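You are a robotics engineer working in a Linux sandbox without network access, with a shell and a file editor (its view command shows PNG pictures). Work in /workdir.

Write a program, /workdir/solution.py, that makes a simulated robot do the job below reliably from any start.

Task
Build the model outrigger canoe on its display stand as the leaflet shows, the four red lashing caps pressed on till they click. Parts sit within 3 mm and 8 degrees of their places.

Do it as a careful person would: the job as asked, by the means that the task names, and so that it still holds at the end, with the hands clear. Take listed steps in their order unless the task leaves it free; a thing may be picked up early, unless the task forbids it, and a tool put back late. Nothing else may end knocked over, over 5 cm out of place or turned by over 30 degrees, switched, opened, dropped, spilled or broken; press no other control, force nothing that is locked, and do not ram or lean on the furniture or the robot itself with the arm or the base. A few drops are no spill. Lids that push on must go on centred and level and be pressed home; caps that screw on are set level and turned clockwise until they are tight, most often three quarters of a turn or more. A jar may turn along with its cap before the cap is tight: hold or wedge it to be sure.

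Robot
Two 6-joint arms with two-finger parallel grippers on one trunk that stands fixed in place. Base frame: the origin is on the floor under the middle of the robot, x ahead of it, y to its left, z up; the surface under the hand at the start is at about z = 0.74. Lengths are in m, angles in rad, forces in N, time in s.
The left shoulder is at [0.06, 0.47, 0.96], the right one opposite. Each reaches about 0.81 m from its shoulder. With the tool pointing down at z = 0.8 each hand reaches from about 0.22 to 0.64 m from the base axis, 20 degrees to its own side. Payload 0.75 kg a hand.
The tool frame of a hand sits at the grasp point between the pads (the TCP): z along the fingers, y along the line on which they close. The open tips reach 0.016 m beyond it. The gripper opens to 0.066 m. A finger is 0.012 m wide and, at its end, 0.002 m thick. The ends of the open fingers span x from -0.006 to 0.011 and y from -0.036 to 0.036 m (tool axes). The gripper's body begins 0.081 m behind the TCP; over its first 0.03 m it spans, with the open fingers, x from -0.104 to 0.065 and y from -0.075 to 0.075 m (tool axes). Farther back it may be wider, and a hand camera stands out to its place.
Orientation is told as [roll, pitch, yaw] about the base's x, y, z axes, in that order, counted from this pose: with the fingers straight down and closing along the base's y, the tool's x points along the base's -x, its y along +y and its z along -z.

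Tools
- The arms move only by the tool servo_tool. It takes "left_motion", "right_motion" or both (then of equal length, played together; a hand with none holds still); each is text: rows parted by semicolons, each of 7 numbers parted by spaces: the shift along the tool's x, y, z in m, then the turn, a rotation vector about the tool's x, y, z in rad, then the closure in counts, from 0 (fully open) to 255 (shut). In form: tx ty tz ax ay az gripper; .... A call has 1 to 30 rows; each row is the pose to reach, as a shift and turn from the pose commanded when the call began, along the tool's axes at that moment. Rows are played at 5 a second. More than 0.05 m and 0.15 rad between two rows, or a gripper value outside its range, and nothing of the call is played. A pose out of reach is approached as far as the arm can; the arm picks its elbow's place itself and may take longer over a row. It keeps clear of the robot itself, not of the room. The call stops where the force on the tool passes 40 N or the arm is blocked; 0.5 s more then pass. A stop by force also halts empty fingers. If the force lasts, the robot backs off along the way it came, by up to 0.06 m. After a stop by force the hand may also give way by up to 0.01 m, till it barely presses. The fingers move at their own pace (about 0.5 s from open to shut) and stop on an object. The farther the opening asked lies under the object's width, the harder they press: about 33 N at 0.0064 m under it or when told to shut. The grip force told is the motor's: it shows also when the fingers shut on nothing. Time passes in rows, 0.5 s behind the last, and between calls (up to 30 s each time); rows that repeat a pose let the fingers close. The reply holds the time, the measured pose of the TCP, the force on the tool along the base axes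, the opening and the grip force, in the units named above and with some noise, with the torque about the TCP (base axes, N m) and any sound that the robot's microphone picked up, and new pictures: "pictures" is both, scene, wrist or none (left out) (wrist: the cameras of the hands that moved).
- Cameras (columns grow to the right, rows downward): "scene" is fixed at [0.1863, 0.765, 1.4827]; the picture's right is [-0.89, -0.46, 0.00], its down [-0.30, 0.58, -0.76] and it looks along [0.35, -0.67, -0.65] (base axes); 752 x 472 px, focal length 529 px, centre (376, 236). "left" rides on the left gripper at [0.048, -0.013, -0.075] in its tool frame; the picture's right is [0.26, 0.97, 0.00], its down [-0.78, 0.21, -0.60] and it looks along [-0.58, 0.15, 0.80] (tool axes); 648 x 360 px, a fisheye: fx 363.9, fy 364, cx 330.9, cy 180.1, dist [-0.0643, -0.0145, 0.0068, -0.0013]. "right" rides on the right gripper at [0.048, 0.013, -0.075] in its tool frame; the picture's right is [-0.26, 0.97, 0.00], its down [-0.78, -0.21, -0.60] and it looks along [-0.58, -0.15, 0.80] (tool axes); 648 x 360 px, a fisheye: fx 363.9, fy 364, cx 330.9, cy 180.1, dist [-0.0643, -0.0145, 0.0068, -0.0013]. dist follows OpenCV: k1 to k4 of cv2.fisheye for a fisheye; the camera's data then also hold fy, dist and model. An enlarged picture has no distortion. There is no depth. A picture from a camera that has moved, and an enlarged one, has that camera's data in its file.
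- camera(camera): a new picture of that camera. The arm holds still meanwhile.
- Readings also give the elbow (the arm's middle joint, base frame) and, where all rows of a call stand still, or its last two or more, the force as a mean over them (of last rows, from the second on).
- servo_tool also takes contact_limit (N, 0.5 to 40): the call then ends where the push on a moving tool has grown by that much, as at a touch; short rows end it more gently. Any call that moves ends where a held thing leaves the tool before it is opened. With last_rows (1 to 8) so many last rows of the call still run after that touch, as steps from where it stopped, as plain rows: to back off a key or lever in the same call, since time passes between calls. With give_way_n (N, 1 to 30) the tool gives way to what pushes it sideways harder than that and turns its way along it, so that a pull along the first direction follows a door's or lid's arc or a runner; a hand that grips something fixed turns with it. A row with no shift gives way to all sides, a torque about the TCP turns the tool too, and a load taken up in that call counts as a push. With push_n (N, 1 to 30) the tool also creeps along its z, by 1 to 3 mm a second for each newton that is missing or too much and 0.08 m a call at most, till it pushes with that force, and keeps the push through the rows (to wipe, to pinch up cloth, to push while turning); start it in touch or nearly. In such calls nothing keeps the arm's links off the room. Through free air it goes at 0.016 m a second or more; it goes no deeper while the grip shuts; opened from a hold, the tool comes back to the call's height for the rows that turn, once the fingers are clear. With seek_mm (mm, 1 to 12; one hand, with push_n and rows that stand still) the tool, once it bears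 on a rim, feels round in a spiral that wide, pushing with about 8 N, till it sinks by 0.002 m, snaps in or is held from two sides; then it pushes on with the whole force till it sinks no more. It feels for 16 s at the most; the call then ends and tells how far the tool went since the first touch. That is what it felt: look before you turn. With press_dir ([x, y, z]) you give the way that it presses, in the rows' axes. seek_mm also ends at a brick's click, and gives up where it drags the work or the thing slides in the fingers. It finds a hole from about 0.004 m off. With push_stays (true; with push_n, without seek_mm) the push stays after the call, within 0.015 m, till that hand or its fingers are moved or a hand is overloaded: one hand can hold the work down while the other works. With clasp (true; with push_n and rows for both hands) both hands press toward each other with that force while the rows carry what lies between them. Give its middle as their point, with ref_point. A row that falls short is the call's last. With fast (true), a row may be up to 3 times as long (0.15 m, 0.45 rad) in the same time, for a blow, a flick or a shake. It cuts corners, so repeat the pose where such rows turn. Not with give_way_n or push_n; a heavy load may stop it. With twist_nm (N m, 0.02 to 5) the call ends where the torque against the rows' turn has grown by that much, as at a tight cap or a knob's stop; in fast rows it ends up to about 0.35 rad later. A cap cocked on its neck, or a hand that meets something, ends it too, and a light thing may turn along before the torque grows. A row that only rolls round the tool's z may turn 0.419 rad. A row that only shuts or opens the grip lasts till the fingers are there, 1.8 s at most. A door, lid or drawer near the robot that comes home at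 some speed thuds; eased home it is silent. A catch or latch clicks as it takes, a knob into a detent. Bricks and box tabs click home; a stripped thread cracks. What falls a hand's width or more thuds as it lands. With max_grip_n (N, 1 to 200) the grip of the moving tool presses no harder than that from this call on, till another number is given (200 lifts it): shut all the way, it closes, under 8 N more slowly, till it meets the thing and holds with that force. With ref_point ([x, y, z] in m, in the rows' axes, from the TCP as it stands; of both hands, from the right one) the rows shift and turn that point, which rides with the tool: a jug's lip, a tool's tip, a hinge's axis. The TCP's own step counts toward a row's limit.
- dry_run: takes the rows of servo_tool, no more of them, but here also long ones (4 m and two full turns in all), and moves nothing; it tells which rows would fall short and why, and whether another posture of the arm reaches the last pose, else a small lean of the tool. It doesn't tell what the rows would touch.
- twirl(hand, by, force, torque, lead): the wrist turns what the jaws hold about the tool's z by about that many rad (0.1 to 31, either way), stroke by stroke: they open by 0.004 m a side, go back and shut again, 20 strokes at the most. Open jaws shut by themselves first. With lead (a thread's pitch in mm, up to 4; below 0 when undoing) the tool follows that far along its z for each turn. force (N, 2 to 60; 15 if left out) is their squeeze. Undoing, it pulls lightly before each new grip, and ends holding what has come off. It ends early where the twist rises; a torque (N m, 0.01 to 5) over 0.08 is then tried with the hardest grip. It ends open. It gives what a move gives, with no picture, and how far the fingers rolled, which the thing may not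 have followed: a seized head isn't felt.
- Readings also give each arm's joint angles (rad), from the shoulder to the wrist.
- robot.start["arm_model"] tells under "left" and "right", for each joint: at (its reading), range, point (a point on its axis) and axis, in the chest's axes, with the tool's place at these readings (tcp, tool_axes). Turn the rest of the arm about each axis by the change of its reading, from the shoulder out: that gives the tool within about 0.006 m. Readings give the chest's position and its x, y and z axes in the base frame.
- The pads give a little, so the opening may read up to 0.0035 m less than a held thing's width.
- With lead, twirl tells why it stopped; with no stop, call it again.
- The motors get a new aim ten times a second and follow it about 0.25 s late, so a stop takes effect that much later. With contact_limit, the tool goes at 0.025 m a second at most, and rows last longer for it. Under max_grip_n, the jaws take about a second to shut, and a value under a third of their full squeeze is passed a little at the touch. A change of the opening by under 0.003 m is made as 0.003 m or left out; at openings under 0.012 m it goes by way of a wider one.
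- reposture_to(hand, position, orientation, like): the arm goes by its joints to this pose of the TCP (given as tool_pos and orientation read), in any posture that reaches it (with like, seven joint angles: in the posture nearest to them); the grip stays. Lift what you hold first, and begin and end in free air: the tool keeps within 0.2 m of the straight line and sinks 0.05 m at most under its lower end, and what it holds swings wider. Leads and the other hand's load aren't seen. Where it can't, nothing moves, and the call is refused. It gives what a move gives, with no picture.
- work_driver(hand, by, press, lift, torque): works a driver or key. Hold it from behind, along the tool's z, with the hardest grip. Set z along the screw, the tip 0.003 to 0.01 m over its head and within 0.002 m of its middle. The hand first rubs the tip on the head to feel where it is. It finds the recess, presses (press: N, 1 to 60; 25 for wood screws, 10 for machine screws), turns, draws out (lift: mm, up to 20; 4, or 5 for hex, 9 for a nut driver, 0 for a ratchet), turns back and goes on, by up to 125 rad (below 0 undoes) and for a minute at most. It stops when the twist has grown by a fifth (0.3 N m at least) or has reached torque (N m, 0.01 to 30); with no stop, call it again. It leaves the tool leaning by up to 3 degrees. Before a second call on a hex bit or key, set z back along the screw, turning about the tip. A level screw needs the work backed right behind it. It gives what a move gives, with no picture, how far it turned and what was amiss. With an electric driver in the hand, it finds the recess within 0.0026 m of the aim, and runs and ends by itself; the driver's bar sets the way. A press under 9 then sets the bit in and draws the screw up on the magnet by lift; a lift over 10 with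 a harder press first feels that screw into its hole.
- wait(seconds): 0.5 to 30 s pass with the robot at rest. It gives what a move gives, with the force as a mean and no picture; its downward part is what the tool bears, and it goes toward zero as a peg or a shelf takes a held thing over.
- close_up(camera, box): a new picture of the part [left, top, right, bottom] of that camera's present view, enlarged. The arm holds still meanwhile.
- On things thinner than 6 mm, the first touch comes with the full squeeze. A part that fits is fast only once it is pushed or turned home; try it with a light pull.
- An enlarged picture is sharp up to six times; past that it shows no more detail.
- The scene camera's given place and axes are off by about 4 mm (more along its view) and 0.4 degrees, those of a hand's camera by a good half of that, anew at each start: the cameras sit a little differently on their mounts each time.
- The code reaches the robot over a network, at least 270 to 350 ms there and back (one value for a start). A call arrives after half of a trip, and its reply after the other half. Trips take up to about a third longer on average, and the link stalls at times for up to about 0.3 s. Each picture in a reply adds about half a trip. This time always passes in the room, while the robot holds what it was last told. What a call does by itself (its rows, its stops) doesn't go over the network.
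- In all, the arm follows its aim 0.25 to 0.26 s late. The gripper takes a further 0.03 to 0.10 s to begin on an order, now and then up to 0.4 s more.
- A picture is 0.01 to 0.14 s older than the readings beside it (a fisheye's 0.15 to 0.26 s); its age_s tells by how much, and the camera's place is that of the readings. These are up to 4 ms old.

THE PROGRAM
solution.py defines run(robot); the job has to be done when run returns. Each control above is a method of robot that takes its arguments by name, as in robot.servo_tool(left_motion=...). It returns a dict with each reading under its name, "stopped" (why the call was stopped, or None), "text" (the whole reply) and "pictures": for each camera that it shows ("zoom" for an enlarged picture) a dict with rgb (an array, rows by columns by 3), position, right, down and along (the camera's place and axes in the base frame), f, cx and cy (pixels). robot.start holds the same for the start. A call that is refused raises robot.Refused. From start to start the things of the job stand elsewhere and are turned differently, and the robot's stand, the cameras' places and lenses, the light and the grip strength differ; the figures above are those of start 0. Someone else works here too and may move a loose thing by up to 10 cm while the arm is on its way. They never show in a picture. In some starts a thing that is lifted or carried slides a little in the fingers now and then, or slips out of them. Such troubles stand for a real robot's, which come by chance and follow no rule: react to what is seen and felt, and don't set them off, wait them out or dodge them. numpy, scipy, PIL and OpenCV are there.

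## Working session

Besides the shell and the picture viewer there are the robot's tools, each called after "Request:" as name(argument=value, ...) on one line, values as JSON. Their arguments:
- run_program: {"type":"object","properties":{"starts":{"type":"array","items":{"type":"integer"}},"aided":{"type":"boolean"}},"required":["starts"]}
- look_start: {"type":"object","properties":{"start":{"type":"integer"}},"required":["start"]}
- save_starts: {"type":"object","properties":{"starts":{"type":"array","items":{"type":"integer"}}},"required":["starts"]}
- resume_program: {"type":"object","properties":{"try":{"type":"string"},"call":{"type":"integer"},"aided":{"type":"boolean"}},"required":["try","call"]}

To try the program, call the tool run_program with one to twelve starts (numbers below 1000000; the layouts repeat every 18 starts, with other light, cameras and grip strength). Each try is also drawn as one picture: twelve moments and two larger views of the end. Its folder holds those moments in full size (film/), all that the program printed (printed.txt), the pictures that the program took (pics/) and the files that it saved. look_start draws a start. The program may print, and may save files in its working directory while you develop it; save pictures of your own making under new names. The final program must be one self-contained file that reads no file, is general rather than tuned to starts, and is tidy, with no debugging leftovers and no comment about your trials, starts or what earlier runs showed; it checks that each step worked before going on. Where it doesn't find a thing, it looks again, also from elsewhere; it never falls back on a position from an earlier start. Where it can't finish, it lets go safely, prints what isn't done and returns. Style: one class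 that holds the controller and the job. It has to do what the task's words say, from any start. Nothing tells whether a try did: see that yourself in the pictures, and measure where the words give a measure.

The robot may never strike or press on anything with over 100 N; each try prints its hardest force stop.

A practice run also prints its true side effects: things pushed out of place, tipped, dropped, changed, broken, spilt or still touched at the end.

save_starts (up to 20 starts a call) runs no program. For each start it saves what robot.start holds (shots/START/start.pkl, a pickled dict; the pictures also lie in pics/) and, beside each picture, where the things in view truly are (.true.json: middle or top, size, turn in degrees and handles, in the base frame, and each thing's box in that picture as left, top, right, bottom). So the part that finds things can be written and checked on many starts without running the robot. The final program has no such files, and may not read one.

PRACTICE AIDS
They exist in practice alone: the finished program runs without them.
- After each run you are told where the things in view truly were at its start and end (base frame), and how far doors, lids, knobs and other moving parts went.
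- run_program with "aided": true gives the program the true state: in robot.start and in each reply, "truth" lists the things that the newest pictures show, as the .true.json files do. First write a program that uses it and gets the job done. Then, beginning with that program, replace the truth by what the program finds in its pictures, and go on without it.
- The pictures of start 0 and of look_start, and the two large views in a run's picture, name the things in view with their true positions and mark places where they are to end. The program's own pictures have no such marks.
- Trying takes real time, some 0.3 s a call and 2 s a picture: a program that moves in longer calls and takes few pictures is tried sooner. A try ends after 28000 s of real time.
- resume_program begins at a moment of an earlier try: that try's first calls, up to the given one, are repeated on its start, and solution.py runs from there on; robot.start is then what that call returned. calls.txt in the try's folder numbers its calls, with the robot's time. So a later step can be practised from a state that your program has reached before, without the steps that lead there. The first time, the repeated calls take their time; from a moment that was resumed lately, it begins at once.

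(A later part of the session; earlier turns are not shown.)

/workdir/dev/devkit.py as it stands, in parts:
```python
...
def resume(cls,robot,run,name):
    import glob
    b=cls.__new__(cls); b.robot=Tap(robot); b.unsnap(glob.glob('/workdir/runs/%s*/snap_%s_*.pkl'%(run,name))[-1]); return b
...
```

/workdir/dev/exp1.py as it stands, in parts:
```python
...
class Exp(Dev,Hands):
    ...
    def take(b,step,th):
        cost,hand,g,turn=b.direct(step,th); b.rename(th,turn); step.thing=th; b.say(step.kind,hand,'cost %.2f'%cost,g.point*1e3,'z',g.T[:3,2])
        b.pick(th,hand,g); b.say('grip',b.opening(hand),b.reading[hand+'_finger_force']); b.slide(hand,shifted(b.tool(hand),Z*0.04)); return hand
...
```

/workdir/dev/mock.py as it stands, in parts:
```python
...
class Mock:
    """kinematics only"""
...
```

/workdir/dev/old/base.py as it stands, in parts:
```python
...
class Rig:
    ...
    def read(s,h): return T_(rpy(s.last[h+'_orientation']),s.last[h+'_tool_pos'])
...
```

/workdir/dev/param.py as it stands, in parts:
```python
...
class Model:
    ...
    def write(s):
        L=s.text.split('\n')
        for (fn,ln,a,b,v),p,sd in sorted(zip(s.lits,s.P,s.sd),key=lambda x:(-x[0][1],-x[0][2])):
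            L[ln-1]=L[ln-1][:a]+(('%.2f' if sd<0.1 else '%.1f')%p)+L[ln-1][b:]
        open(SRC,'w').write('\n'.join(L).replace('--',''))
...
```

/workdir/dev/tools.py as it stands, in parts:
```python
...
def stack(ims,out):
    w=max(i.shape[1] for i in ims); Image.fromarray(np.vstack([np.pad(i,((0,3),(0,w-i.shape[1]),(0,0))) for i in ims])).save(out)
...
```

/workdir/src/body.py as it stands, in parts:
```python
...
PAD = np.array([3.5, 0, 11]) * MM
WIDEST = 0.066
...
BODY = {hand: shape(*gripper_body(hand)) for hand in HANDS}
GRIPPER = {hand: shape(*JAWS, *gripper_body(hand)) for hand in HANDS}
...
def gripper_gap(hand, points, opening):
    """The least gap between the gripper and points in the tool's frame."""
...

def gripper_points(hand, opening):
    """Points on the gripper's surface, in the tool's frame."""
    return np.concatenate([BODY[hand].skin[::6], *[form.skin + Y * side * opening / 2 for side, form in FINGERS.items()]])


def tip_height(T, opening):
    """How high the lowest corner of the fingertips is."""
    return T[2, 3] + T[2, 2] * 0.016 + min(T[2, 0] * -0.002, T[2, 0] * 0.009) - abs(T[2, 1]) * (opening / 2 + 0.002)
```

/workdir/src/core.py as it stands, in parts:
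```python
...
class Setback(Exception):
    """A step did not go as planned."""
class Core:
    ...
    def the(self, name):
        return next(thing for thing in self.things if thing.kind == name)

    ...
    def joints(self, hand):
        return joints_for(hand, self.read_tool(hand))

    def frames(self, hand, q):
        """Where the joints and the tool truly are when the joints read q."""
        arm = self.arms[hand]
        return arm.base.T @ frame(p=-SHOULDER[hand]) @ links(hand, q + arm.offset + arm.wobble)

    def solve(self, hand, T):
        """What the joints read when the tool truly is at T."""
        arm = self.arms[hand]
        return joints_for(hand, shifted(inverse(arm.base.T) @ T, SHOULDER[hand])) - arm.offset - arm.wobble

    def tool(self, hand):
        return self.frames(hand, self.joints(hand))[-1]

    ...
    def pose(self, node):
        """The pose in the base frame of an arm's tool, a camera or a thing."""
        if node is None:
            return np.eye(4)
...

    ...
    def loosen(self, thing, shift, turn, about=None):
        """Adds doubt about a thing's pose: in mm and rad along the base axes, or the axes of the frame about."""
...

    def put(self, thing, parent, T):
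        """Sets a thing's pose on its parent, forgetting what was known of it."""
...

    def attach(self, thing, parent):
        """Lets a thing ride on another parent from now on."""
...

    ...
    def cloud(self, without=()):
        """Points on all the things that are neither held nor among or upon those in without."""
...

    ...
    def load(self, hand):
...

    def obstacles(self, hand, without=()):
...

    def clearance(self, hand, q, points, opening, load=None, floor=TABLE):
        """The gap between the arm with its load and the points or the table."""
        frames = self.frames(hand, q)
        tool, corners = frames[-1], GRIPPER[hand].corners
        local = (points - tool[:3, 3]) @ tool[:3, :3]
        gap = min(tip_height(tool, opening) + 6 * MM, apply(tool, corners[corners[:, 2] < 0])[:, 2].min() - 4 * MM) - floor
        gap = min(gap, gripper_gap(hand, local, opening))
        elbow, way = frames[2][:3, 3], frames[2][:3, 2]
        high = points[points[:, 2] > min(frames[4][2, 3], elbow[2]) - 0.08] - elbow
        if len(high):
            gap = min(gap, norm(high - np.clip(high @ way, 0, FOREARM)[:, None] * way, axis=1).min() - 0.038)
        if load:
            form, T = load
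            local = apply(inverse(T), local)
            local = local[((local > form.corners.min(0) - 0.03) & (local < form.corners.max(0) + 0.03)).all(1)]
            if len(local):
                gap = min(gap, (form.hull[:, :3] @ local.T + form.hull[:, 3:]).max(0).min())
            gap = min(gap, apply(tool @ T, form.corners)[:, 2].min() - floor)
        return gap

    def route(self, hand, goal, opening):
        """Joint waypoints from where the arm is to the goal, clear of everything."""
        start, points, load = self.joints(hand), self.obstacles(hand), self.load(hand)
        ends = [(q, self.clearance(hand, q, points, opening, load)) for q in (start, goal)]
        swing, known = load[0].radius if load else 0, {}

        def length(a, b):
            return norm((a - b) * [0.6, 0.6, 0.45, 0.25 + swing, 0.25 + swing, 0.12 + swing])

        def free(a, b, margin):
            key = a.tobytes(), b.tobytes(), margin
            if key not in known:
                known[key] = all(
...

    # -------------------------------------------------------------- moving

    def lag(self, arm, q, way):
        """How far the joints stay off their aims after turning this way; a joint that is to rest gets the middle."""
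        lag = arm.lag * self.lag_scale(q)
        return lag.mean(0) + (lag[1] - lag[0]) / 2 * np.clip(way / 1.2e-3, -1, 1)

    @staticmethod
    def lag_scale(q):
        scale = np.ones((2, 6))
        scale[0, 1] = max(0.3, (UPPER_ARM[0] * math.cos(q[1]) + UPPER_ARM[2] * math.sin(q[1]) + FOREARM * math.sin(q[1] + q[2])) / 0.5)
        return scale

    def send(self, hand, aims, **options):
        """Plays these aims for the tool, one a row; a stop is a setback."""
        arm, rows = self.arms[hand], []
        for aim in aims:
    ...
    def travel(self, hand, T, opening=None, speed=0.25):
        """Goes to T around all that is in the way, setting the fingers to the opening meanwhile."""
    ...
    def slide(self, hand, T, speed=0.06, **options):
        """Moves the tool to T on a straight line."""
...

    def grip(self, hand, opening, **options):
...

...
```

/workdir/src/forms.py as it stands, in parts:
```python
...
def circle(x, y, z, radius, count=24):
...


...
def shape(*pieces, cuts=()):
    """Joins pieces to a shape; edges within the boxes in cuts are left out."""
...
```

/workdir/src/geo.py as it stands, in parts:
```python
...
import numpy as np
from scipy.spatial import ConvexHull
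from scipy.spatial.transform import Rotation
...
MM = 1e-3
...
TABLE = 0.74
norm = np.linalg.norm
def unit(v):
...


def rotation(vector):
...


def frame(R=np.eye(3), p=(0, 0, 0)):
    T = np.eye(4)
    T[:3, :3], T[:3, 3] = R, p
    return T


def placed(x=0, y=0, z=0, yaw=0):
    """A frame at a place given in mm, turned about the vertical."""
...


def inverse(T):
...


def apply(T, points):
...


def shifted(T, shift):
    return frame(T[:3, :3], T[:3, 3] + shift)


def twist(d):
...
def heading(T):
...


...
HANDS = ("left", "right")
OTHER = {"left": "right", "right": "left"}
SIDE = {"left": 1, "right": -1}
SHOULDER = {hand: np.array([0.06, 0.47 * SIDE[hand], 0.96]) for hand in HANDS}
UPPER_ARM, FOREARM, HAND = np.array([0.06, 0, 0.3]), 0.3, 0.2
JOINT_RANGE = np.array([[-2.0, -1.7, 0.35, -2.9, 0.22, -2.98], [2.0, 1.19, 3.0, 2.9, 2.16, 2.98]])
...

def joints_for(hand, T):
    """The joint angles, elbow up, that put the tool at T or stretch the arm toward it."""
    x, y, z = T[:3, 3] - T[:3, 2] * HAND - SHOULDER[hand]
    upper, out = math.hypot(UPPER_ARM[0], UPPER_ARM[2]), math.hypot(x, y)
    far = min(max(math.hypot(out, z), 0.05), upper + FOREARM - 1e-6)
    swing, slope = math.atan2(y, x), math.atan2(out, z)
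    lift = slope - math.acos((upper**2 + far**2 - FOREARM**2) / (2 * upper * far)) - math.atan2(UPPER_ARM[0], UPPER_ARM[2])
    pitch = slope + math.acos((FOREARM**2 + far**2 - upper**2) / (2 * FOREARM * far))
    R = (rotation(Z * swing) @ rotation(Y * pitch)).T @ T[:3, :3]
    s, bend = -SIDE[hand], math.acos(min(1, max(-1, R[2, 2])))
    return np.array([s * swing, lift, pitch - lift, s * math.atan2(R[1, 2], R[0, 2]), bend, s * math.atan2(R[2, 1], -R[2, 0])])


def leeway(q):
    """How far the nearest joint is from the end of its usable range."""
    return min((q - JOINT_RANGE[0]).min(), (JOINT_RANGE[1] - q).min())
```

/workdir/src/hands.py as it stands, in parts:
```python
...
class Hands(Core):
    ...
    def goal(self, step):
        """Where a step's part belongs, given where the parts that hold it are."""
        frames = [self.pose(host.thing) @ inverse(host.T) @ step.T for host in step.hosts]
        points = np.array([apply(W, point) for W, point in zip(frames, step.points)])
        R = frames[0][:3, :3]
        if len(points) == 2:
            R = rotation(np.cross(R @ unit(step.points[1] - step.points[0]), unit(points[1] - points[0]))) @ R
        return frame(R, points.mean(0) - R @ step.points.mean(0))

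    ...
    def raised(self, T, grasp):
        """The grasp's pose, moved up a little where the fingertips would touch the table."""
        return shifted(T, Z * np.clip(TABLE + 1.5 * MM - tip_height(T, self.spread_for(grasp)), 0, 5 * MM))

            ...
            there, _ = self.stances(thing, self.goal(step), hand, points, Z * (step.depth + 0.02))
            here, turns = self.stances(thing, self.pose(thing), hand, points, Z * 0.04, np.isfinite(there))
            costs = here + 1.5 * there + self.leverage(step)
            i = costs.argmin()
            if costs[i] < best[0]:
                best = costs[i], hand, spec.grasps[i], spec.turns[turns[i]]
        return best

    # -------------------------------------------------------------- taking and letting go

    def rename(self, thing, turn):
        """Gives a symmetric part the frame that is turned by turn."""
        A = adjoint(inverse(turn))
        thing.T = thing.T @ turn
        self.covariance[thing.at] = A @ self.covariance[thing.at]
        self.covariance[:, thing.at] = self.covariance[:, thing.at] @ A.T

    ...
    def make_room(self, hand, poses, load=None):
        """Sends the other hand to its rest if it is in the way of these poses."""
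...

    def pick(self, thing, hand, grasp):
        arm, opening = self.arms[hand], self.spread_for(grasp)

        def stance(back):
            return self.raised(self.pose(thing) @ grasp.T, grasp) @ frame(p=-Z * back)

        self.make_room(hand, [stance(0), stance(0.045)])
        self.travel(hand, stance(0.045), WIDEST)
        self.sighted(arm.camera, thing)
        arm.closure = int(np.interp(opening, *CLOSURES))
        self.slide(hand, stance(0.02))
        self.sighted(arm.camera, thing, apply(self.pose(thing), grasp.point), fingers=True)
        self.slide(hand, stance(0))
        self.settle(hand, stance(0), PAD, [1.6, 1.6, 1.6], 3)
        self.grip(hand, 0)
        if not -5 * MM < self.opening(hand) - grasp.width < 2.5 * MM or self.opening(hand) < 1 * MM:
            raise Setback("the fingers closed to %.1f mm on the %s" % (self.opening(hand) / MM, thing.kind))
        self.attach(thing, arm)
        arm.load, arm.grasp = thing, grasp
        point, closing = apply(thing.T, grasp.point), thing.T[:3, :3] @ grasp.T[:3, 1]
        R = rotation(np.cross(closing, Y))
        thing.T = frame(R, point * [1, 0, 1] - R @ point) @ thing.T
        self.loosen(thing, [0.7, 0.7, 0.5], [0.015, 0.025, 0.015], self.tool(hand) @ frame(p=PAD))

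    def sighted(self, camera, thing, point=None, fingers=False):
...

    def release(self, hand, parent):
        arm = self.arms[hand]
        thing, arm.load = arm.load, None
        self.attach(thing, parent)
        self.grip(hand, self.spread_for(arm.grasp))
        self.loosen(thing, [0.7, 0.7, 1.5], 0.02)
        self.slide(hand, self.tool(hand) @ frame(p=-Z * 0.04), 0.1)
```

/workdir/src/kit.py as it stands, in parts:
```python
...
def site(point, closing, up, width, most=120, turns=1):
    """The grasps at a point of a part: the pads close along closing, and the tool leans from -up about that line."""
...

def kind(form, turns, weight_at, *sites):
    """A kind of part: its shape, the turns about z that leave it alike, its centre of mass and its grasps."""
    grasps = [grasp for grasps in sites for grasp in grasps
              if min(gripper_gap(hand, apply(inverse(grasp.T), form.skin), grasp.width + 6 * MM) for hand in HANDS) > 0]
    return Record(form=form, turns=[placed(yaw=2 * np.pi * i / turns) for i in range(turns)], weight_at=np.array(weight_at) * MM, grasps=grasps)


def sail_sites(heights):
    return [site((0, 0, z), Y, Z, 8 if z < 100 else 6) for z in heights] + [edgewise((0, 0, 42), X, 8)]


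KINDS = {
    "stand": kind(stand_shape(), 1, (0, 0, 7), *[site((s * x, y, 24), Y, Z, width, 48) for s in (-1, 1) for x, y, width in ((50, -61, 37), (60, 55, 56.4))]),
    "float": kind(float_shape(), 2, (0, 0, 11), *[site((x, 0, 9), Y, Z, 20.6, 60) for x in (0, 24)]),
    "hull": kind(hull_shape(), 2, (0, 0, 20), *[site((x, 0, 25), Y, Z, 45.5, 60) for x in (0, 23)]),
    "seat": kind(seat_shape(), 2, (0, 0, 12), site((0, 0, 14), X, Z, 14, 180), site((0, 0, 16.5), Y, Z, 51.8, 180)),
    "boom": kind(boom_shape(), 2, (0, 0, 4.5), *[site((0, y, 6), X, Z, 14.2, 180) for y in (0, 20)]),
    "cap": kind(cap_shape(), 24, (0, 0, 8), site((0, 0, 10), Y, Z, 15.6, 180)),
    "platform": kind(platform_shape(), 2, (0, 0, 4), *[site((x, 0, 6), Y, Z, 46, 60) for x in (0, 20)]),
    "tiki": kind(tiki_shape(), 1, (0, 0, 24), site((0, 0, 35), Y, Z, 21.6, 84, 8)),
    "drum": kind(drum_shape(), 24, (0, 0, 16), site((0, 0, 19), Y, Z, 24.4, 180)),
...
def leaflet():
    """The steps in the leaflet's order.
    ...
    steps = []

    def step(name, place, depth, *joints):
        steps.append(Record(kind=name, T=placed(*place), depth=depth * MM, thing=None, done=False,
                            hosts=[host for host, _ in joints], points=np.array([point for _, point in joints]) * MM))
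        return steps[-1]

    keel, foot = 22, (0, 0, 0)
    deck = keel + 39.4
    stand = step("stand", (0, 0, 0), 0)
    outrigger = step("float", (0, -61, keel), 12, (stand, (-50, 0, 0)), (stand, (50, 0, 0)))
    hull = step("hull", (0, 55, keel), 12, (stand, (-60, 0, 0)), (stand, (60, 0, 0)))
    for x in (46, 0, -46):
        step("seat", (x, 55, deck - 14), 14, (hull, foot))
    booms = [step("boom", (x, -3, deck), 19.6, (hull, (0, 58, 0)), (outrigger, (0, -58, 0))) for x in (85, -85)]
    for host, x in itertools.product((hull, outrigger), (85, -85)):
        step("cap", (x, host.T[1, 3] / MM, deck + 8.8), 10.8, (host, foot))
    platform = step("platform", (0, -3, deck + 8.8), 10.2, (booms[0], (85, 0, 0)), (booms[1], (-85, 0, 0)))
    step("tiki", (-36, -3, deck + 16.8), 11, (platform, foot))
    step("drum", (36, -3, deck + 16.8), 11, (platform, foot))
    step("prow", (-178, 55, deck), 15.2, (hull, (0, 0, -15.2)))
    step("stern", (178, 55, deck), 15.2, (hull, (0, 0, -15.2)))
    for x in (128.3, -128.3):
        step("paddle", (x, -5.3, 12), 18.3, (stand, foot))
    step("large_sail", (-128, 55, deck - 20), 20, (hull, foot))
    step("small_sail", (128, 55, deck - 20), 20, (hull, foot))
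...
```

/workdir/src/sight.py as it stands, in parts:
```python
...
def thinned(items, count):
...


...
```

```bash
cd /workdir && python - <<'EOF'
s=open('src/geo.py').read()
s=s[:s.index('def joints_for')]+'''def joints_for(hand, T):
    """The joint angles, elbow up, that put the tool at T (one pose or many) or stretch the arm toward it."""
    x, y, z = np.moveaxis(T[..., :3, 3] - T[..., :3, 2] * HAND - SHOULDER[hand], -1, 0)
    upper, out, s = norm(UPPER_ARM), np.hypot(x, y), -SIDE[hand]
    far = np.minimum(np.hypot(out, z) + 1e-9, upper + FOREARM - 1e-6)
    swing, slope = np.arctan2(y, x), np.arctan2(out, z)
    lift = slope - np.arccos(np.minimum((upper**2 + far**2 - FOREARM**2) / (2 * upper * far), 1)) - math.atan2(UPPER_ARM[0], UPPER_ARM[2])
    pitch = slope + np.arccos(np.maximum((FOREARM**2 + far**2 - upper**2) / (2 * FOREARM * far), -1))
    rx, ry, rz = np.moveaxis(T[..., :3, :3], (-2, -1), (0, 1))
    rx, ry = np.cos(swing) * rx + np.sin(swing) * ry, np.cos(swing) * ry - np.sin(swing) * rx
    rx, rz = np.cos(pitch) * rx - np.sin(pitch) * rz, np.sin(pitch) * rx + np.cos(pitch) * rz
    bend = np.arccos(np.clip(rz[2], -1, 1))
    return np.stack([s * swing, lift, pitch - lift, s * np.arctan2(ry[2], rx[2]), bend, s * np.arctan2(rz[1], -rz[0])], -1)


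def leeway(q):
    """How far the nearest joint is from the end of its usable range."""
    return np.minimum(q - JOINT_RANGE[0], JOINT_RANGE[1] - q).min(-1)
'''
s=s.replace('''def shifted(T, shift):
    return frame(T[:3, :3], T[:3, 3] + shift)''','''def shifted(T, shift):
    T = T.copy()
    T[..., :3, 3] += shift
    return T''')
s=s.replace('''def frame(R=''','''def swing(a, b):
    """The least rotation that turns the direction a into b."""
    axis = np.cross(a, b)
    return rotation(unit(axis if norm(axis) > 1e-9 else np.cross(a, X if abs(a[0]) < 0.9 else Y)) * math.atan2(norm(axis), a @ b))


def frame(R=''').replace("swing, slope = np.arctan2(y, x)","yaw, slope = np.arctan2(y, x)").replace("np.cos(swing)","np.cos(yaw)").replace("np.sin(swing)","np.sin(yaw)").replace("s * swing","s * yaw")
open('src/geo.py','w').write(s)

s=open('src/body.py').read()
s=s[:s.index('def tip_height')]+'''def tip_height(T, opening):
    """How high the lowest corner of the fingertips is."""
    x, y, z, height = np.moveaxis(T[..., 2, :], -1, 0)
    return height + z * 0.016 + np.minimum(x * -0.002, x * 0.009) - np.abs(y) * (opening / 2 + 0.002)


def body_height(hand, T):
    return (T[..., 2, :3] @ BODY[hand].corners.T).min(-1) + T[..., 2, 3]


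def spread_for(width):
    """The opening with which the fingers go around something of this width."""
    return np.minimum(WIDEST, width + 13 * MM)


def raised(T, width):
    """A grasp's pose, moved up a little where the fingertips would touch the table."""
    return shifted(T, np.clip(TABLE + 1.5 * MM - tip_height(T, spread_for(width)), 0, 5 * MM)[..., None] * Z)
'''
s=s.replace("def gripper_points(hand, opening):","def gripper_points(hand, opening, step=1):").replace("BODY[hand].skin[::6], *[form.skin +","BODY[hand].skin[::6 * step**2], *[form.skin[::step] +")
open('src/body.py','w').write(s)

s=open('src/core.py').read()
s=s.replace('''        tool, corners = frames[-1], GRIPPER[hand].corners
        local = (points - tool[:3, 3]) @ tool[:3, :3]
        gap = min(tip_height(tool, opening) + 6 * MM, apply(tool, corners[corners[:, 2] < 0])[:, 2].min() - 4 * MM) - floor
        gap = min(gap, gripper_gap(hand, local, opening))''','''        tool = frames[-1]
        local = (points - tool[:3, 3]) @ tool[:3, :3]
        gap = min(tip_height(tool, opening) + 6 * MM - floor, body_height(hand, tool) - 4 * MM - floor, gripper_gap(hand, local, opening))''')
s=s.replace("swing, known = load[0].radius if load else 0, {}","sweep, known = load[0].radius if load else 0, {}").replace("0.25 + swing, 0.25 + swing, 0.12 + swing","0.25 + sweep, 0.25 + sweep, 0.12 + sweep")
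open('src/core.py','w').write(s)

s=open('src/kit.py').read()
a,b=s.index('def kind('),s.index('def sail_sites')
s=s[:a]+'''def rests(form, weight_at, turns):
    """The poses in which a shape stays put on a table, with its weight over the origin; the steadiest first."""
    faces, found = ConvexHull(form.corners).equations, []
    for face in faces:
        down, height = face[:3], -face[:3] @ weight_at - face[3]
        R = swing(down, -Z)
        ring = weight_at + down * (height - 0.15 * MM) + circle(0, 0, 0, 1, 8) @ R * np.arange(0.5, 12)[:, None, None] * MM
        margin = ((ring @ faces[:, :3].T + faces[:, 3]).max((1, 2)) < 0).sum() * MM
        if margin > 0.06 * height:
            found.append((margin / height, down, frame(R, Z * height - R @ weight_at)))
    kept = []
    for _, down, T in sorted(found, key=lambda rest: -rest[0]):
        if all(max(turn[:3, :3] @ down @ -other[2, :3] for turn in turns) < 0.97 for other in kept):
            kept.append(T)
    return kept


def kind(form, turns, weight_at, *sites):
    """A kind of part: its shape, the turns about z that leave it alike, its centre of mass, its grasps and its rests."""
    grasps = [grasp for grasps in sites for grasp in grasps
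              if min(gripper_gap(hand, apply(inverse(grasp.T), form.skin), grasp.width + 6 * MM) for hand in HANDS) > 0]
    turns, weight_at = np.array([placed(yaw=2 * np.pi * i / turns) for i in range(turns)]), np.array(weight_at) * MM
    return Record(form=form, turns=turns, weight_at=weight_at, grasps=grasps, rests=rests(form, weight_at, turns), gaps={},
                  tools=np.array([turns @ grasp.T for grasp in grasps]), widths=np.array([[grasp.width] for grasp in grasps]))


'''+s[b:]
s=s.replace("deck = keel + 39.4","deck = keel + 40").replace('(x, 55, deck - 14), 14','(x, 55, deck - 13.2), 13.2').replace("(x, -3, deck), 19.6","(x, -3, deck), 19").replace("deck + 8.8), 10.8","deck + 8.8), 10.2")
s=s.replace('site((0, y, 6), X, Z, 14.2, 180) for y in (0, 20)','site((0, y, 6), X, Z, 14.2, 180) for y in (0, 28)').replace('site((x, 0, 6), Y, Z, 46, 60) for x in (0, 20)','site((x, 0, 6), Y, Z, 46, 72) for x in (0, 20, 60)').replace("20.6, 60) for x in (0, 24)","20.6, 72) for x in (0, 24)")
s=s.replace("site((0, 0, 14), X, Z, 14, 180), site((0, 0, 16.5), Y, Z, 51.8, 180)","*[site((0, y, 14), X, Z, 14, 180) for y in (0, 17)], site((0, 0, 16.5), Y, Z, 51.8, 180)")
s=s.replace("site((0, 0, 35), Y, Z, 21.6, 84, 8)","site((0, 0, 35), Y, Z, 21.6, 96, 8), site((0, 0, 9), Y, Z, 20.2, 120, 2)")
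open('src/kit.py','w').write(s)

s=open('src/hands.py').read()
a,b=s.index("    @staticmethod\n    def spread_for"),s.index("    # -------------------------------------------------------------- taking and")
s=s[:a]+'''    def awkwardness(self, hand, T, width, lift=0.04):
        """A cost for the hand to stand at each T, go up by lift and back off, minding only its joints and the table."""
        room = leeway(self.solve(hand, T))
        free = (room > 0.03) & (tip_height(T, spread_for(width)) > TABLE) & (body_height(hand, T) > TABLE + 7 * MM)
        near = T[free]
        free[free] = np.minimum(*[leeway(self.solve(hand, shifted(near, way))) for way in (Z * lift, near[..., :3, 2] * -0.045)]) > 0
        return np.where(free, 3 * np.maximum(0, 0.3 - room) + 0.5 * np.arccos(np.clip(-T[..., 2, 2], -1, 1)) ** 2, np.inf)

    def tightness(self, hand, T, width, points):
        """A cost for how near the points the hand comes at T and on its way in."""
        gap = self.clearance(hand, self.solve(hand, T), points, spread_for(width), floor=0)
        if gap < 2.5 * MM or self.clearance(hand, self.solve(hand, T @ frame(p=Z * -0.045)), points, spread_for(width), floor=0) < 4 * MM:
            return np.inf
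        return max(0, 1 - gap / (8 * MM))

    def stances(self, name, W, hand, points, lift=0.04):
        """For each grasp of a part at W, the least cost, and the turn of the part that has it."""
        spec = KINDS[name]
        points = points[norm(points - apply(W, spec.form.centre), axis=1) < spec.form.radius + 0.33]
        tools = raised(W @ spec.tools, spec.widths)
        rough = self.awkwardness(hand, tools, spec.widths, lift)
        costs, turns = np.full(len(tools), np.inf), np.zeros(len(tools), int)
        for i, grasp in enumerate(spec.grasps):
            for j in np.argsort(rough[i]):
                if rough[i, j] >= costs[i] - 0.1:
                    break
                costs[i], turns[i] = min((costs[i], turns[i]), (rough[i, j] + self.tightness(hand, tools[i, j], grasp.width, points), j))
        return costs, turns

    @staticmethod
    def leverage(step):
        """For each grasp, a cost for being beside the part's weight and far from its joints."""
        spec = KINDS[step.kind]
        return np.array([norm((g.point - spec.weight_at)[:2]) / 0.06 + norm(g.point - step.points.mean(0)) / 0.15 for g in spec.grasps])

    def free_spots(self, thing, points, keep_out=np.zeros((0, 3))):
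        """Poses in which the part could be put down on the table, with a cost for each."""
        spec, (near, far, right, left) = KINDS[thing.kind], self.table
        low = cKDTree(np.concatenate([points[::3], keep_out[::3]])[:, :2])
        upright = [T for T in spec.rests if T[2, 2] > 0.999]
        poses = np.array([placed(x, y, TABLE / MM, yaw) @ rest for rest in spec.rests[:3] + upright
                          for x, y, yaw in self.random.uniform([near / MM, right / MM, 0], [far / MM, left / MM, 7], (700, 3))])
        outline = thinned(spec.form.skin, 40) @ poses[:, :2, :3].transpose(0, 2, 1) + poses[:, None, :2, 3]
        room = np.minimum(low.query(outline, distance_upper_bound=0.06)[0].min(1), 0.06)
        inside = ((outline > [near + 0.025, right]) & (outline < [far, left])).all((1, 2))
        costs = (0.06 - room) / 0.04 + (poses[:, 2, 2] < 0.999) * 1.5 * len(upright)
        return poses[inside & (room > 0.018)], costs[inside & (room > 0.018)]

    def pair_gap(self, spec, hand, mine, theirs):
        """The gap between the two grippers when they hold one part, the grasps given by their flat indices."""
        key = (mine, theirs)[::SIDE[hand]]
        if key not in spec.gaps:
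            (A, a), (B, b) = [(spec.tools.reshape(-1, 4, 4)[i], spread_for(spec.widths[i // len(spec.turns), 0])) for i in key]
            spec.gaps[key] = -1 if A[:3, 2] @ B[:3, 2] > 0.55 or norm(apply(A, PAD) - apply(B, PAD)) < 0.018 else min(
                gripper_gap("left", apply(inverse(A) @ B, gripper_points("right", b, 5)), a),
                gripper_gap("right", apply(inverse(B) @ A, gripper_points("left", a, 5)), b))
        return spec.gaps[key]

    def plan(self, thing, finish, changes=2):
        """The cheapest way to end up holding a part, given the cost of finishing with each hand and grasp.

        Gives the cost and the first hold: hand, grasp, turn of the part, and the change of grasp that follows, if any.
        """
        spec, points, held = KINDS[thing.kind], self.cloud([thing]), getattr(thing.parent, "hand", None)
        count, turns = len(spec.grasps), len(spec.turns)
        if held:
            start = {hand: (np.where((np.arange(count) == self.nearest_grasp(thing)[0]) & (hand == held), 0, np.inf), np.zeros(count, int)) for hand in HANDS}
        else:
            start = {hand: self.stances(thing.kind, self.pose(thing), hand, points) for hand in HANDS}
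        values, nexts, stops = finish, {hand: [None] * count for hand in HANDS}, None
        for depth in range(changes + 1):
            cost, hand, i = min((cost, hand, i) for hand in HANDS for i, cost in enumerate(start[hand][0] + values[hand]))
            if cost < 3 * (depth + 1) or depth == changes or all(np.isinf(costs).all() for costs, _ in start.values()):
                return cost, Record(hand=hand, grasp=spec.grasps[i], turn=spec.turns[start[hand][1][i]], change=nexts[hand][i])
            stops = stops or self.stops(thing, points)
            better = {hand: values[hand].copy() for hand in HANDS}
            for hand in HANDS:
                for change in (self.relay, self.handover):
                    for i, cost, how in change(spec, hand, stops, values, points):
                        if cost < better[hand][i]:
                            better[hand][i], nexts[hand][i] = cost, how
            values = better

    def stops(self, thing, points):
        """Poses on the table and in the air in which a part could change its grasp, with each hand's cost of each grasp there."""
        spec = KINDS[thing.kind]
        spots, costs = self.free_spots(thing, points)
        some = np.argsort(costs + 4 * np.abs(spots[:, 1, 3]) + self.random.uniform(0, 1.5, len(costs)))[:40 if len(spec.turns) > 2 else 160]
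        air = np.array([frame(R, centre - R @ spec.weight_at) for R, centre in zip(
            Rotation.random(250, self.random).as_matrix(), self.random.uniform([0.27, -0.07, 0.93], [0.4, 0.07, 1.04], (250, 3)))])
        solid = cKDTree(points)
        air = air[[len(spec.turns) <= 2 and solid.query(apply(W, thinned(spec.form.skin, 40)))[0].min() > 0.05
                   and apply(W, spec.form.corners)[:, 2].min() > TABLE + 0.05 for W in air]]
        table = {hand: self.awkwardness(hand, raised(spots[some, None, None] @ spec.tools, spec.widths), spec.widths) for hand in HANDS}
        aloft = {hand: 0.3 * self.awkwardness(hand, air[:, None, None] @ spec.tools, spec.widths, 0) for hand in HANDS}
        return Record(spots=spots[some], spot_costs=costs[some], table=table, air=air, aloft=aloft)

    def relay(self, spec, hand, stops, values, points):
        """For each of the hand's grasps, the best place to put the part down and take it anew."""
        def checked(hand, costs, spot):
            """The least of the costs (by grasp and turn) at a spot that has room for the hand."""
            for flat in np.argsort(costs, axis=None)[:6]:
                i, j = divmod(flat, costs.shape[1])
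                if np.isfinite(costs[i, j]):
                    width = spec.grasps[i].width
                    cost = costs[i, j] + self.tightness(hand, raised(stops.spots[spot] @ spec.tools[i, j], width), width, points[::2])
                    if np.isfinite(cost):
                        return cost, j
            return np.inf, 0

        onward = stops.spot_costs + [min(checked(other, stops.table[other][spot] + values[other][:, None], spot)[0] for other in HANDS)
                                     for spot in range(len(stops.spots))]
        totals = stops.table[hand] + onward[:, None, None] + 2
        for i in range(len(spec.grasps)):
            for spot in np.argsort(totals[:, i].min(1))[:4]:
                cost, j = checked(hand, np.where(np.arange(len(spec.grasps))[:, None] == i, totals[spot], np.inf), spot)
                if np.isfinite(cost):
                    yield i, cost, Record(T=stops.spots[spot] @ spec.turns[j], taker=None)
                    break

    def handover(self, spec, hand, stops, values, points):
        """For each of the hand's grasps, the best pose and grasp in which the other hand takes the part over."""
        other, turns = OTHER[hand], len(spec.turns)
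        if not len(stops.air):
            return
        takes = (stops.aloft[other] + values[other][:, None]).reshape(len(stops.air), -1)
        takers = [j for j in np.argsort(takes.min(0))[:70] if np.isfinite(takes[:, j].min())]
        for i in range(len(spec.grasps) if takers else 0):
            totals, best = stops.aloft[hand][:, i, :1] + takes[:, takers] + 2, (np.inf, None)
            for k in np.argsort(totals.min(0))[:30]:
                stop = totals[:, k].argmin()
                if totals[stop, k] >= best[0]:
                    break
                gap = self.pair_gap(spec, hand, i * turns, takers[k])
                cost = totals[stop, k] + 2 * max(0, 1 - gap / (16 * MM))
                if gap > 7 * MM and cost < best[0]:
                    best = cost, Record(T=stops.air[stop], taker=spec.grasps[takers[k] // turns], turn=spec.turns[takers[k] % turns])
            yield i, *best

    def nearest_grasp(self, thing):
        """The indices of the grasp and turn that come closest to how a part is held."""
        spec = KINDS[thing.kind]
        off = thing.T @ spec.tools
        misses = norm(off[..., :3, :3] @ PAD + off[..., :3, 3] - PAD, axis=-1) / 0.02 + norm(off[..., :3, :3] - np.eye(3), axis=(-2, -1))
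        return np.unravel_index(misses.argmin(), misses.shape)

'''+s[b:]
s=s.replace("self.spread_for(grasp)","spread_for(grasp.width)").replace("self.raised(self.pose(thing) @ grasp.T, grasp)","raised(self.pose(thing) @ grasp.T, grasp.width)").replace("self.spread_for(arm.grasp)","spread_for(arm.grasp.width)")
s=s.replace("R = rotation(np.cross(R @ unit(step.points[1] - step.points[0]), unit(points[1] - points[0]))) @ R","R = swing(R @ unit(step.points[1] - step.points[0]), unit(points[1] - points[0])) @ R").replace("R = rotation(np.cross(closing, Y))","R = swing(closing, Y)")
s=s.replace('''        self.make_room(hand, [stance(0), stance(0.045)])
        self.travel(hand, stance(0.045), WIDEST)
''','''        giver = getattr(thing.parent, "hand", None)
        if not giver:
            self.make_room(hand, [stance(0), stance(0.045)])
        wide = self.clearance(hand, self.solve(hand, stance(0.045)), self.obstacles(hand), WIDEST) > 8 * MM
        self.travel(hand, stance(0.045), WIDEST if wide else opening)
''')
s=s.replace('''        self.attach(thing, arm)
        arm.load, arm.grasp = thing, grasp
''','''        self.attach(thing, arm)
        if giver:
            self.open_and_leave(giver)
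        arm.load, arm.grasp = thing, grasp
''')
s=s[:s.index("    def release(")]+'''    def open_and_leave(self, hand):
        arm = self.arms[hand]
        arm.load = None
        self.grip(hand, spread_for(arm.grasp.width))
        self.slide(hand, self.tool(hand) @ frame(p=-Z * 0.045), 0.1)

    def release(self, hand, parent):
        thing = self.arms[hand].load
        self.attach(thing, parent)
        self.loosen(thing, [0.7, 0.7, 1.5], 0.02)
        self.open_and_leave(hand)

    def carry(self, hand, W):
        """Takes the held part to the pose W."""
        T = W @ inverse(self.arms[hand].load.T)
        self.make_room(hand, [T, shifted(T, Z * 0.04), shifted(T, Z * -0.03)], self.load(hand))
        self.travel(hand, T)

    def put_down(self, hand, W):
        thing = self.arms[hand].load
        self.carry(hand, shifted(W, Z * 0.025))
        self.loosen(thing, 1, 0.04)
        self.sighted(self.arms[hand].camera, thing)
        for height in (0.006, -0.001):
            self.slide(hand, shifted(W, Z * height) @ inverse(thing.T), 0.04, learn=height > 0)
        self.release(hand, None)
        self.lay(thing, 2, 0.05)
        self.sighted(self.arms[hand].camera, thing)

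    def lay(self, thing, shift, turn, about=None):
        """Takes it that a thing has come to rest on the table, near its present pose."""
        spec, W = KINDS[thing.kind], self.pose(thing)
        rest = max((rest @ turn for rest in spec.rests for turn in spec.turns), key=lambda rest: rest[2, :3] @ W[2, :3])
        yaw = heading(frame(swing(W[:3, :3] @ rest[2, :3], Z) @ W[:3, :3] @ rest[:3, :3].T))
        self.put(thing, None, frame(rotation(Z * yaw), [*apply(W, spec.weight_at)[:2], TABLE]) @ rest)
        self.loosen(thing, [shift, shift, 0.2], [0.002, 0.002, turn], about)

    def fetch(self, thing, finish):
        """Gets hold of a part, changing the grasp as often as it takes; gives the hand."""
        for changes in (2, 2, 1, 1, 0):
            cost, hold = self.plan(thing, finish, changes)
            if np.isinf(cost):
                break
            if hasattr(thing.parent, "hand"):
                self.rename(thing, KINDS[thing.kind].turns[self.nearest_grasp(thing)[1]])
            else:
                self.rename(thing, hold.turn)
                self.pick(thing, hold.hand, hold.grasp)
                self.slide(hold.hand, shifted(self.tool(hold.hand), Z * 0.035))
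            if not hold.change:
                return hold.hand
            if hold.change.taker:
                self.carry(hold.hand, hold.change.T)
                self.rename(thing, hold.change.turn)
                self.loosen(thing, 1, 0.04)
                self.pick(thing, OTHER[hold.hand], hold.change.taker)
            else:
                self.put_down(hold.hand, hold.change.T)
        raise Setback("no way to take the %s to its place" % thing.kind)

    def finishing(self, step, thing):
        points = self.cloud([thing])
        return {hand: 1.5 * self.stances(step.kind, self.goal(step), hand, points, step.depth + 0.02)[0] + self.leverage(step) for hand in HANDS}
'''
open('src/hands.py','w').write(s)
s=open('src/geo.py').read().replace("import ConvexHull","import ConvexHull, cKDTree"); open('src/geo.py','w').write(s)
EOF
cd dev && cat > t6.py <<'EOF'
import os; os.chdir('/tmp')
from mock import *
from exp1 import *
for k,v in KINDS.items(): print(k,len(v.grasps),[tuple((-r[2,:3]).round(2)+0) for r in v.rests].__repr__().replace('np.float64','').replace('(','').replace(')','|')[:170])
b=resume(Exp,Mock(4),'015','done6'); b.table=(0.25,0.68,-0.55,0.55)
st=leaflet()
for a,c in zip(st,b.steps): a.thing=c.thing
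b.steps=st
for i in range(7,20):
    s=st[i]; th=next(t for t in b.things if t.kind==s.kind and t.parent is None); t0=time.time(); f=b.finishing(s,th); t1=time.time(); c,h=b.plan(th,f)
    print(i,s.kind,'fin',{k:round(v.min(),2) for k,v in f.items()},'cost %.2f'%c,h.hand,h.grasp.point*1e3,h.grasp.T[:3,2],h.change and (h.change.T[:3,3],h.change.taker and h.change.taker.point*1e3),'%.1f %.1f'%(t1-t0,time.time()-t1))
    b.put(th,b.the('stand'),s.T); s.thing=th
EOF
python t6.py
```

```text
stand 66 [0.0|, 0.0|, -1.0||, 0.0|, 0.01|, 1.0||, 0.0|, 0.98|, 0.19||]
float 23 [0.0|, 0.0|, -1.0||, 0.0|, -0.99|, -0.16||, 0.0|, -0.99|, 0.16||, 0.0|, -0.75|, -0.66||]
hull 27 [0.0|, 0.0|, -1.0||, 0.0|, -1.0|, -0.09||, 0.0|, -0.68|, 0.74||, 0.0|, 0.89|, -0.46||]
seat 186 [-1.0|, 0.0|, 0.0||, 0.0|, 0.0|, 1.0||, 0.0|, 0.0|, -1.0||, 0.0|, -1.0|, 0.0||]
boom 113 [0.0|, 0.0|, -1.0||, -1.0|, 0.0|, 0.0||, 0.0|, 0.0|, 1.0||]
cap 62 [0.0|, 0.0|, -1.0||, 0.0|, 0.0|, 1.0||, -0.38|, -0.92|, 0.0||]
platform 63 [0.0|, 0.0|, -1.0||, 0.0|, 0.46|, 0.89||, 0.0|, 1.0|, 0.0||, 0.0|, 0.0|, 1.0||]
tiki 356 [0.0|, 0.0|, -1.0||, 0.0|, 0.0|, 1.0||, -0.38|, -0.92|, -0.01||, 0.13|, -0.99|, -0.01||, 0.99|, 0.13|, -0.01||, 0.38|, 0.92|, -0.01||, -0.61|, -0.79|, -0.01||, -0.99|, 0.
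drum 62 [0.0|, 0.0|, 1.0||, 0.0|, 0.0|, -1.0||, -0.99|, -0.13|, -0.01||]
prow 188 [0.0|, -1.0|, 0.0||, 0.0|, 1.0|, 0.0||, 0.36|, 0.0|, 0.93||, -0.54|, 0.0|, -0.84||]
stern 159 [0.0|, -1.0|, 0.0||, 0.0|, 1.0|, 0.0||, -0.9|, 0.0|, 0.43||, 0.98|, 0.0|, -0.2||, 0.88|, 0.0|, -0.48||]
paddle 119 [-0.01|, -1.0|, 0.03||, -1.0|, 0.0|, -0.09||]
large_sail 96 [0.02|, 1.0|, 0.01||, 0.02|, -1.0|, 0.01||, -1.0|, 0.0|, 0.01||]
small_sail 127 [0.01|, -1.0|, 0.02||, 0.01|, 1.0|, 0.02||, -1.0|, 0.0|, 0.02||]
paddle_rack 0 [0.0|, 0.0|, -1.0||, 0.0|, 0.0|, 1.0||]
post_rack 0 [0.0|, 0.0|, -1.0||, 0.0|, 0.0|, 1.0||]
sail_rack 0 [0.0|, 0.0|, -1.0||, 0.0|, 0.0|, 1.0||]
rail 0 [0.0|, 0.0|, -1.0||, 0.0|, 0.0|, 1.0||]
7 boom fin {'left': np.float64(0.04), 'right': np.float64(inf)} cost 5.83 right [ 0. 28.  6.] [ 0.    -0.407 -0.914] (array([ 0.308, -0.229,  0.74 ]), None) 0.1 1.1
8 cap fin {'left': np.float64(0.76), 'right': np.float64(0.39)} cost 0.55 right [ 0.  0. 10.] [ 0.  0. -1.] None 0.6 0.2
9 cap fin {'left': np.float64(0.37), 'right': np.float64(1.83)} cost 2.23 right [ 0.  0. 10.] [-0.588  0.    -0.809] None 0.7 0.2
10 cap fin {'left': np.float64(0.45), 'right': np.float64(0.2)} cost 0.20 right [ 0.  0. 10.] [ 0.  0. -1.] None 0.7 0.1
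11 cap fin {'left': np.float64(0.26), 'right': np.float64(1.13)} cost 1.25 right [ 0.  0. 10.] [-0.407  0.    -0.914] None 0.8 0.0
12 platform fin {'left': np.float64(0.46), 'right': np.float64(0.51)} cost 0.52 right [20.  0.  6.] [-0.208  0.    -0.978] None 0.3 0.0
13 tiki fin {'left': np.float64(0.23), 'right': np.float64(0.37)} cost 0.55 left [ 0.  0. 35.] [ 0.147 -0.147 -0.978] None 0.6 0.2
14 drum fin {'left': np.float64(0.13), 'right': np.float64(0.13)} cost 0.13 left [ 0.  0. 19.] [ 0.  0. -1.] None 0.3 0.0
15 prow fin {'left': np.float64(0.47), 'right': np.float64(inf)} cost 5.33 left [-42.   0.  16.] [ 0. -1.  0.] (array([0.318, 0.004, 0.952]), array([-6.,  0.,  8.])) 0.1 1.3
16 stern fin {'left': np.float64(2.43), 'right': np.float64(0.32)} cost 2.95 left [26.  0. 62.] [ 0.866  0.    -0.5  ] None 0.2 0.1
17 paddle fin {'left': np.float64(0.72), 'right': np.float64(0.33)} cost 0.81 left [ 0.  0. 88.] [ 0.407  0.    -0.914] None 0.2 0.1
18 paddle fin {'left': np.float64(0.33), 'right': np.float64(2.38)} cost 0.33 left [ 0.  0. 50.] [ 0.  0. -1.] None 0.2 0.1
19 large_sail fin {'left': np.float64(1.42), 'right': np.float64(inf)} cost 1.48 left [  0.   0. 130.] [ 0.407  0.    -0.914] None 0.1 0.0/workdir/src/kit.py:31: RuntimeWarning: divide by zero encountered in scalar divide
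  found.append((margin / height, down, frame(R, Z * height - R @ weight_at)))
```

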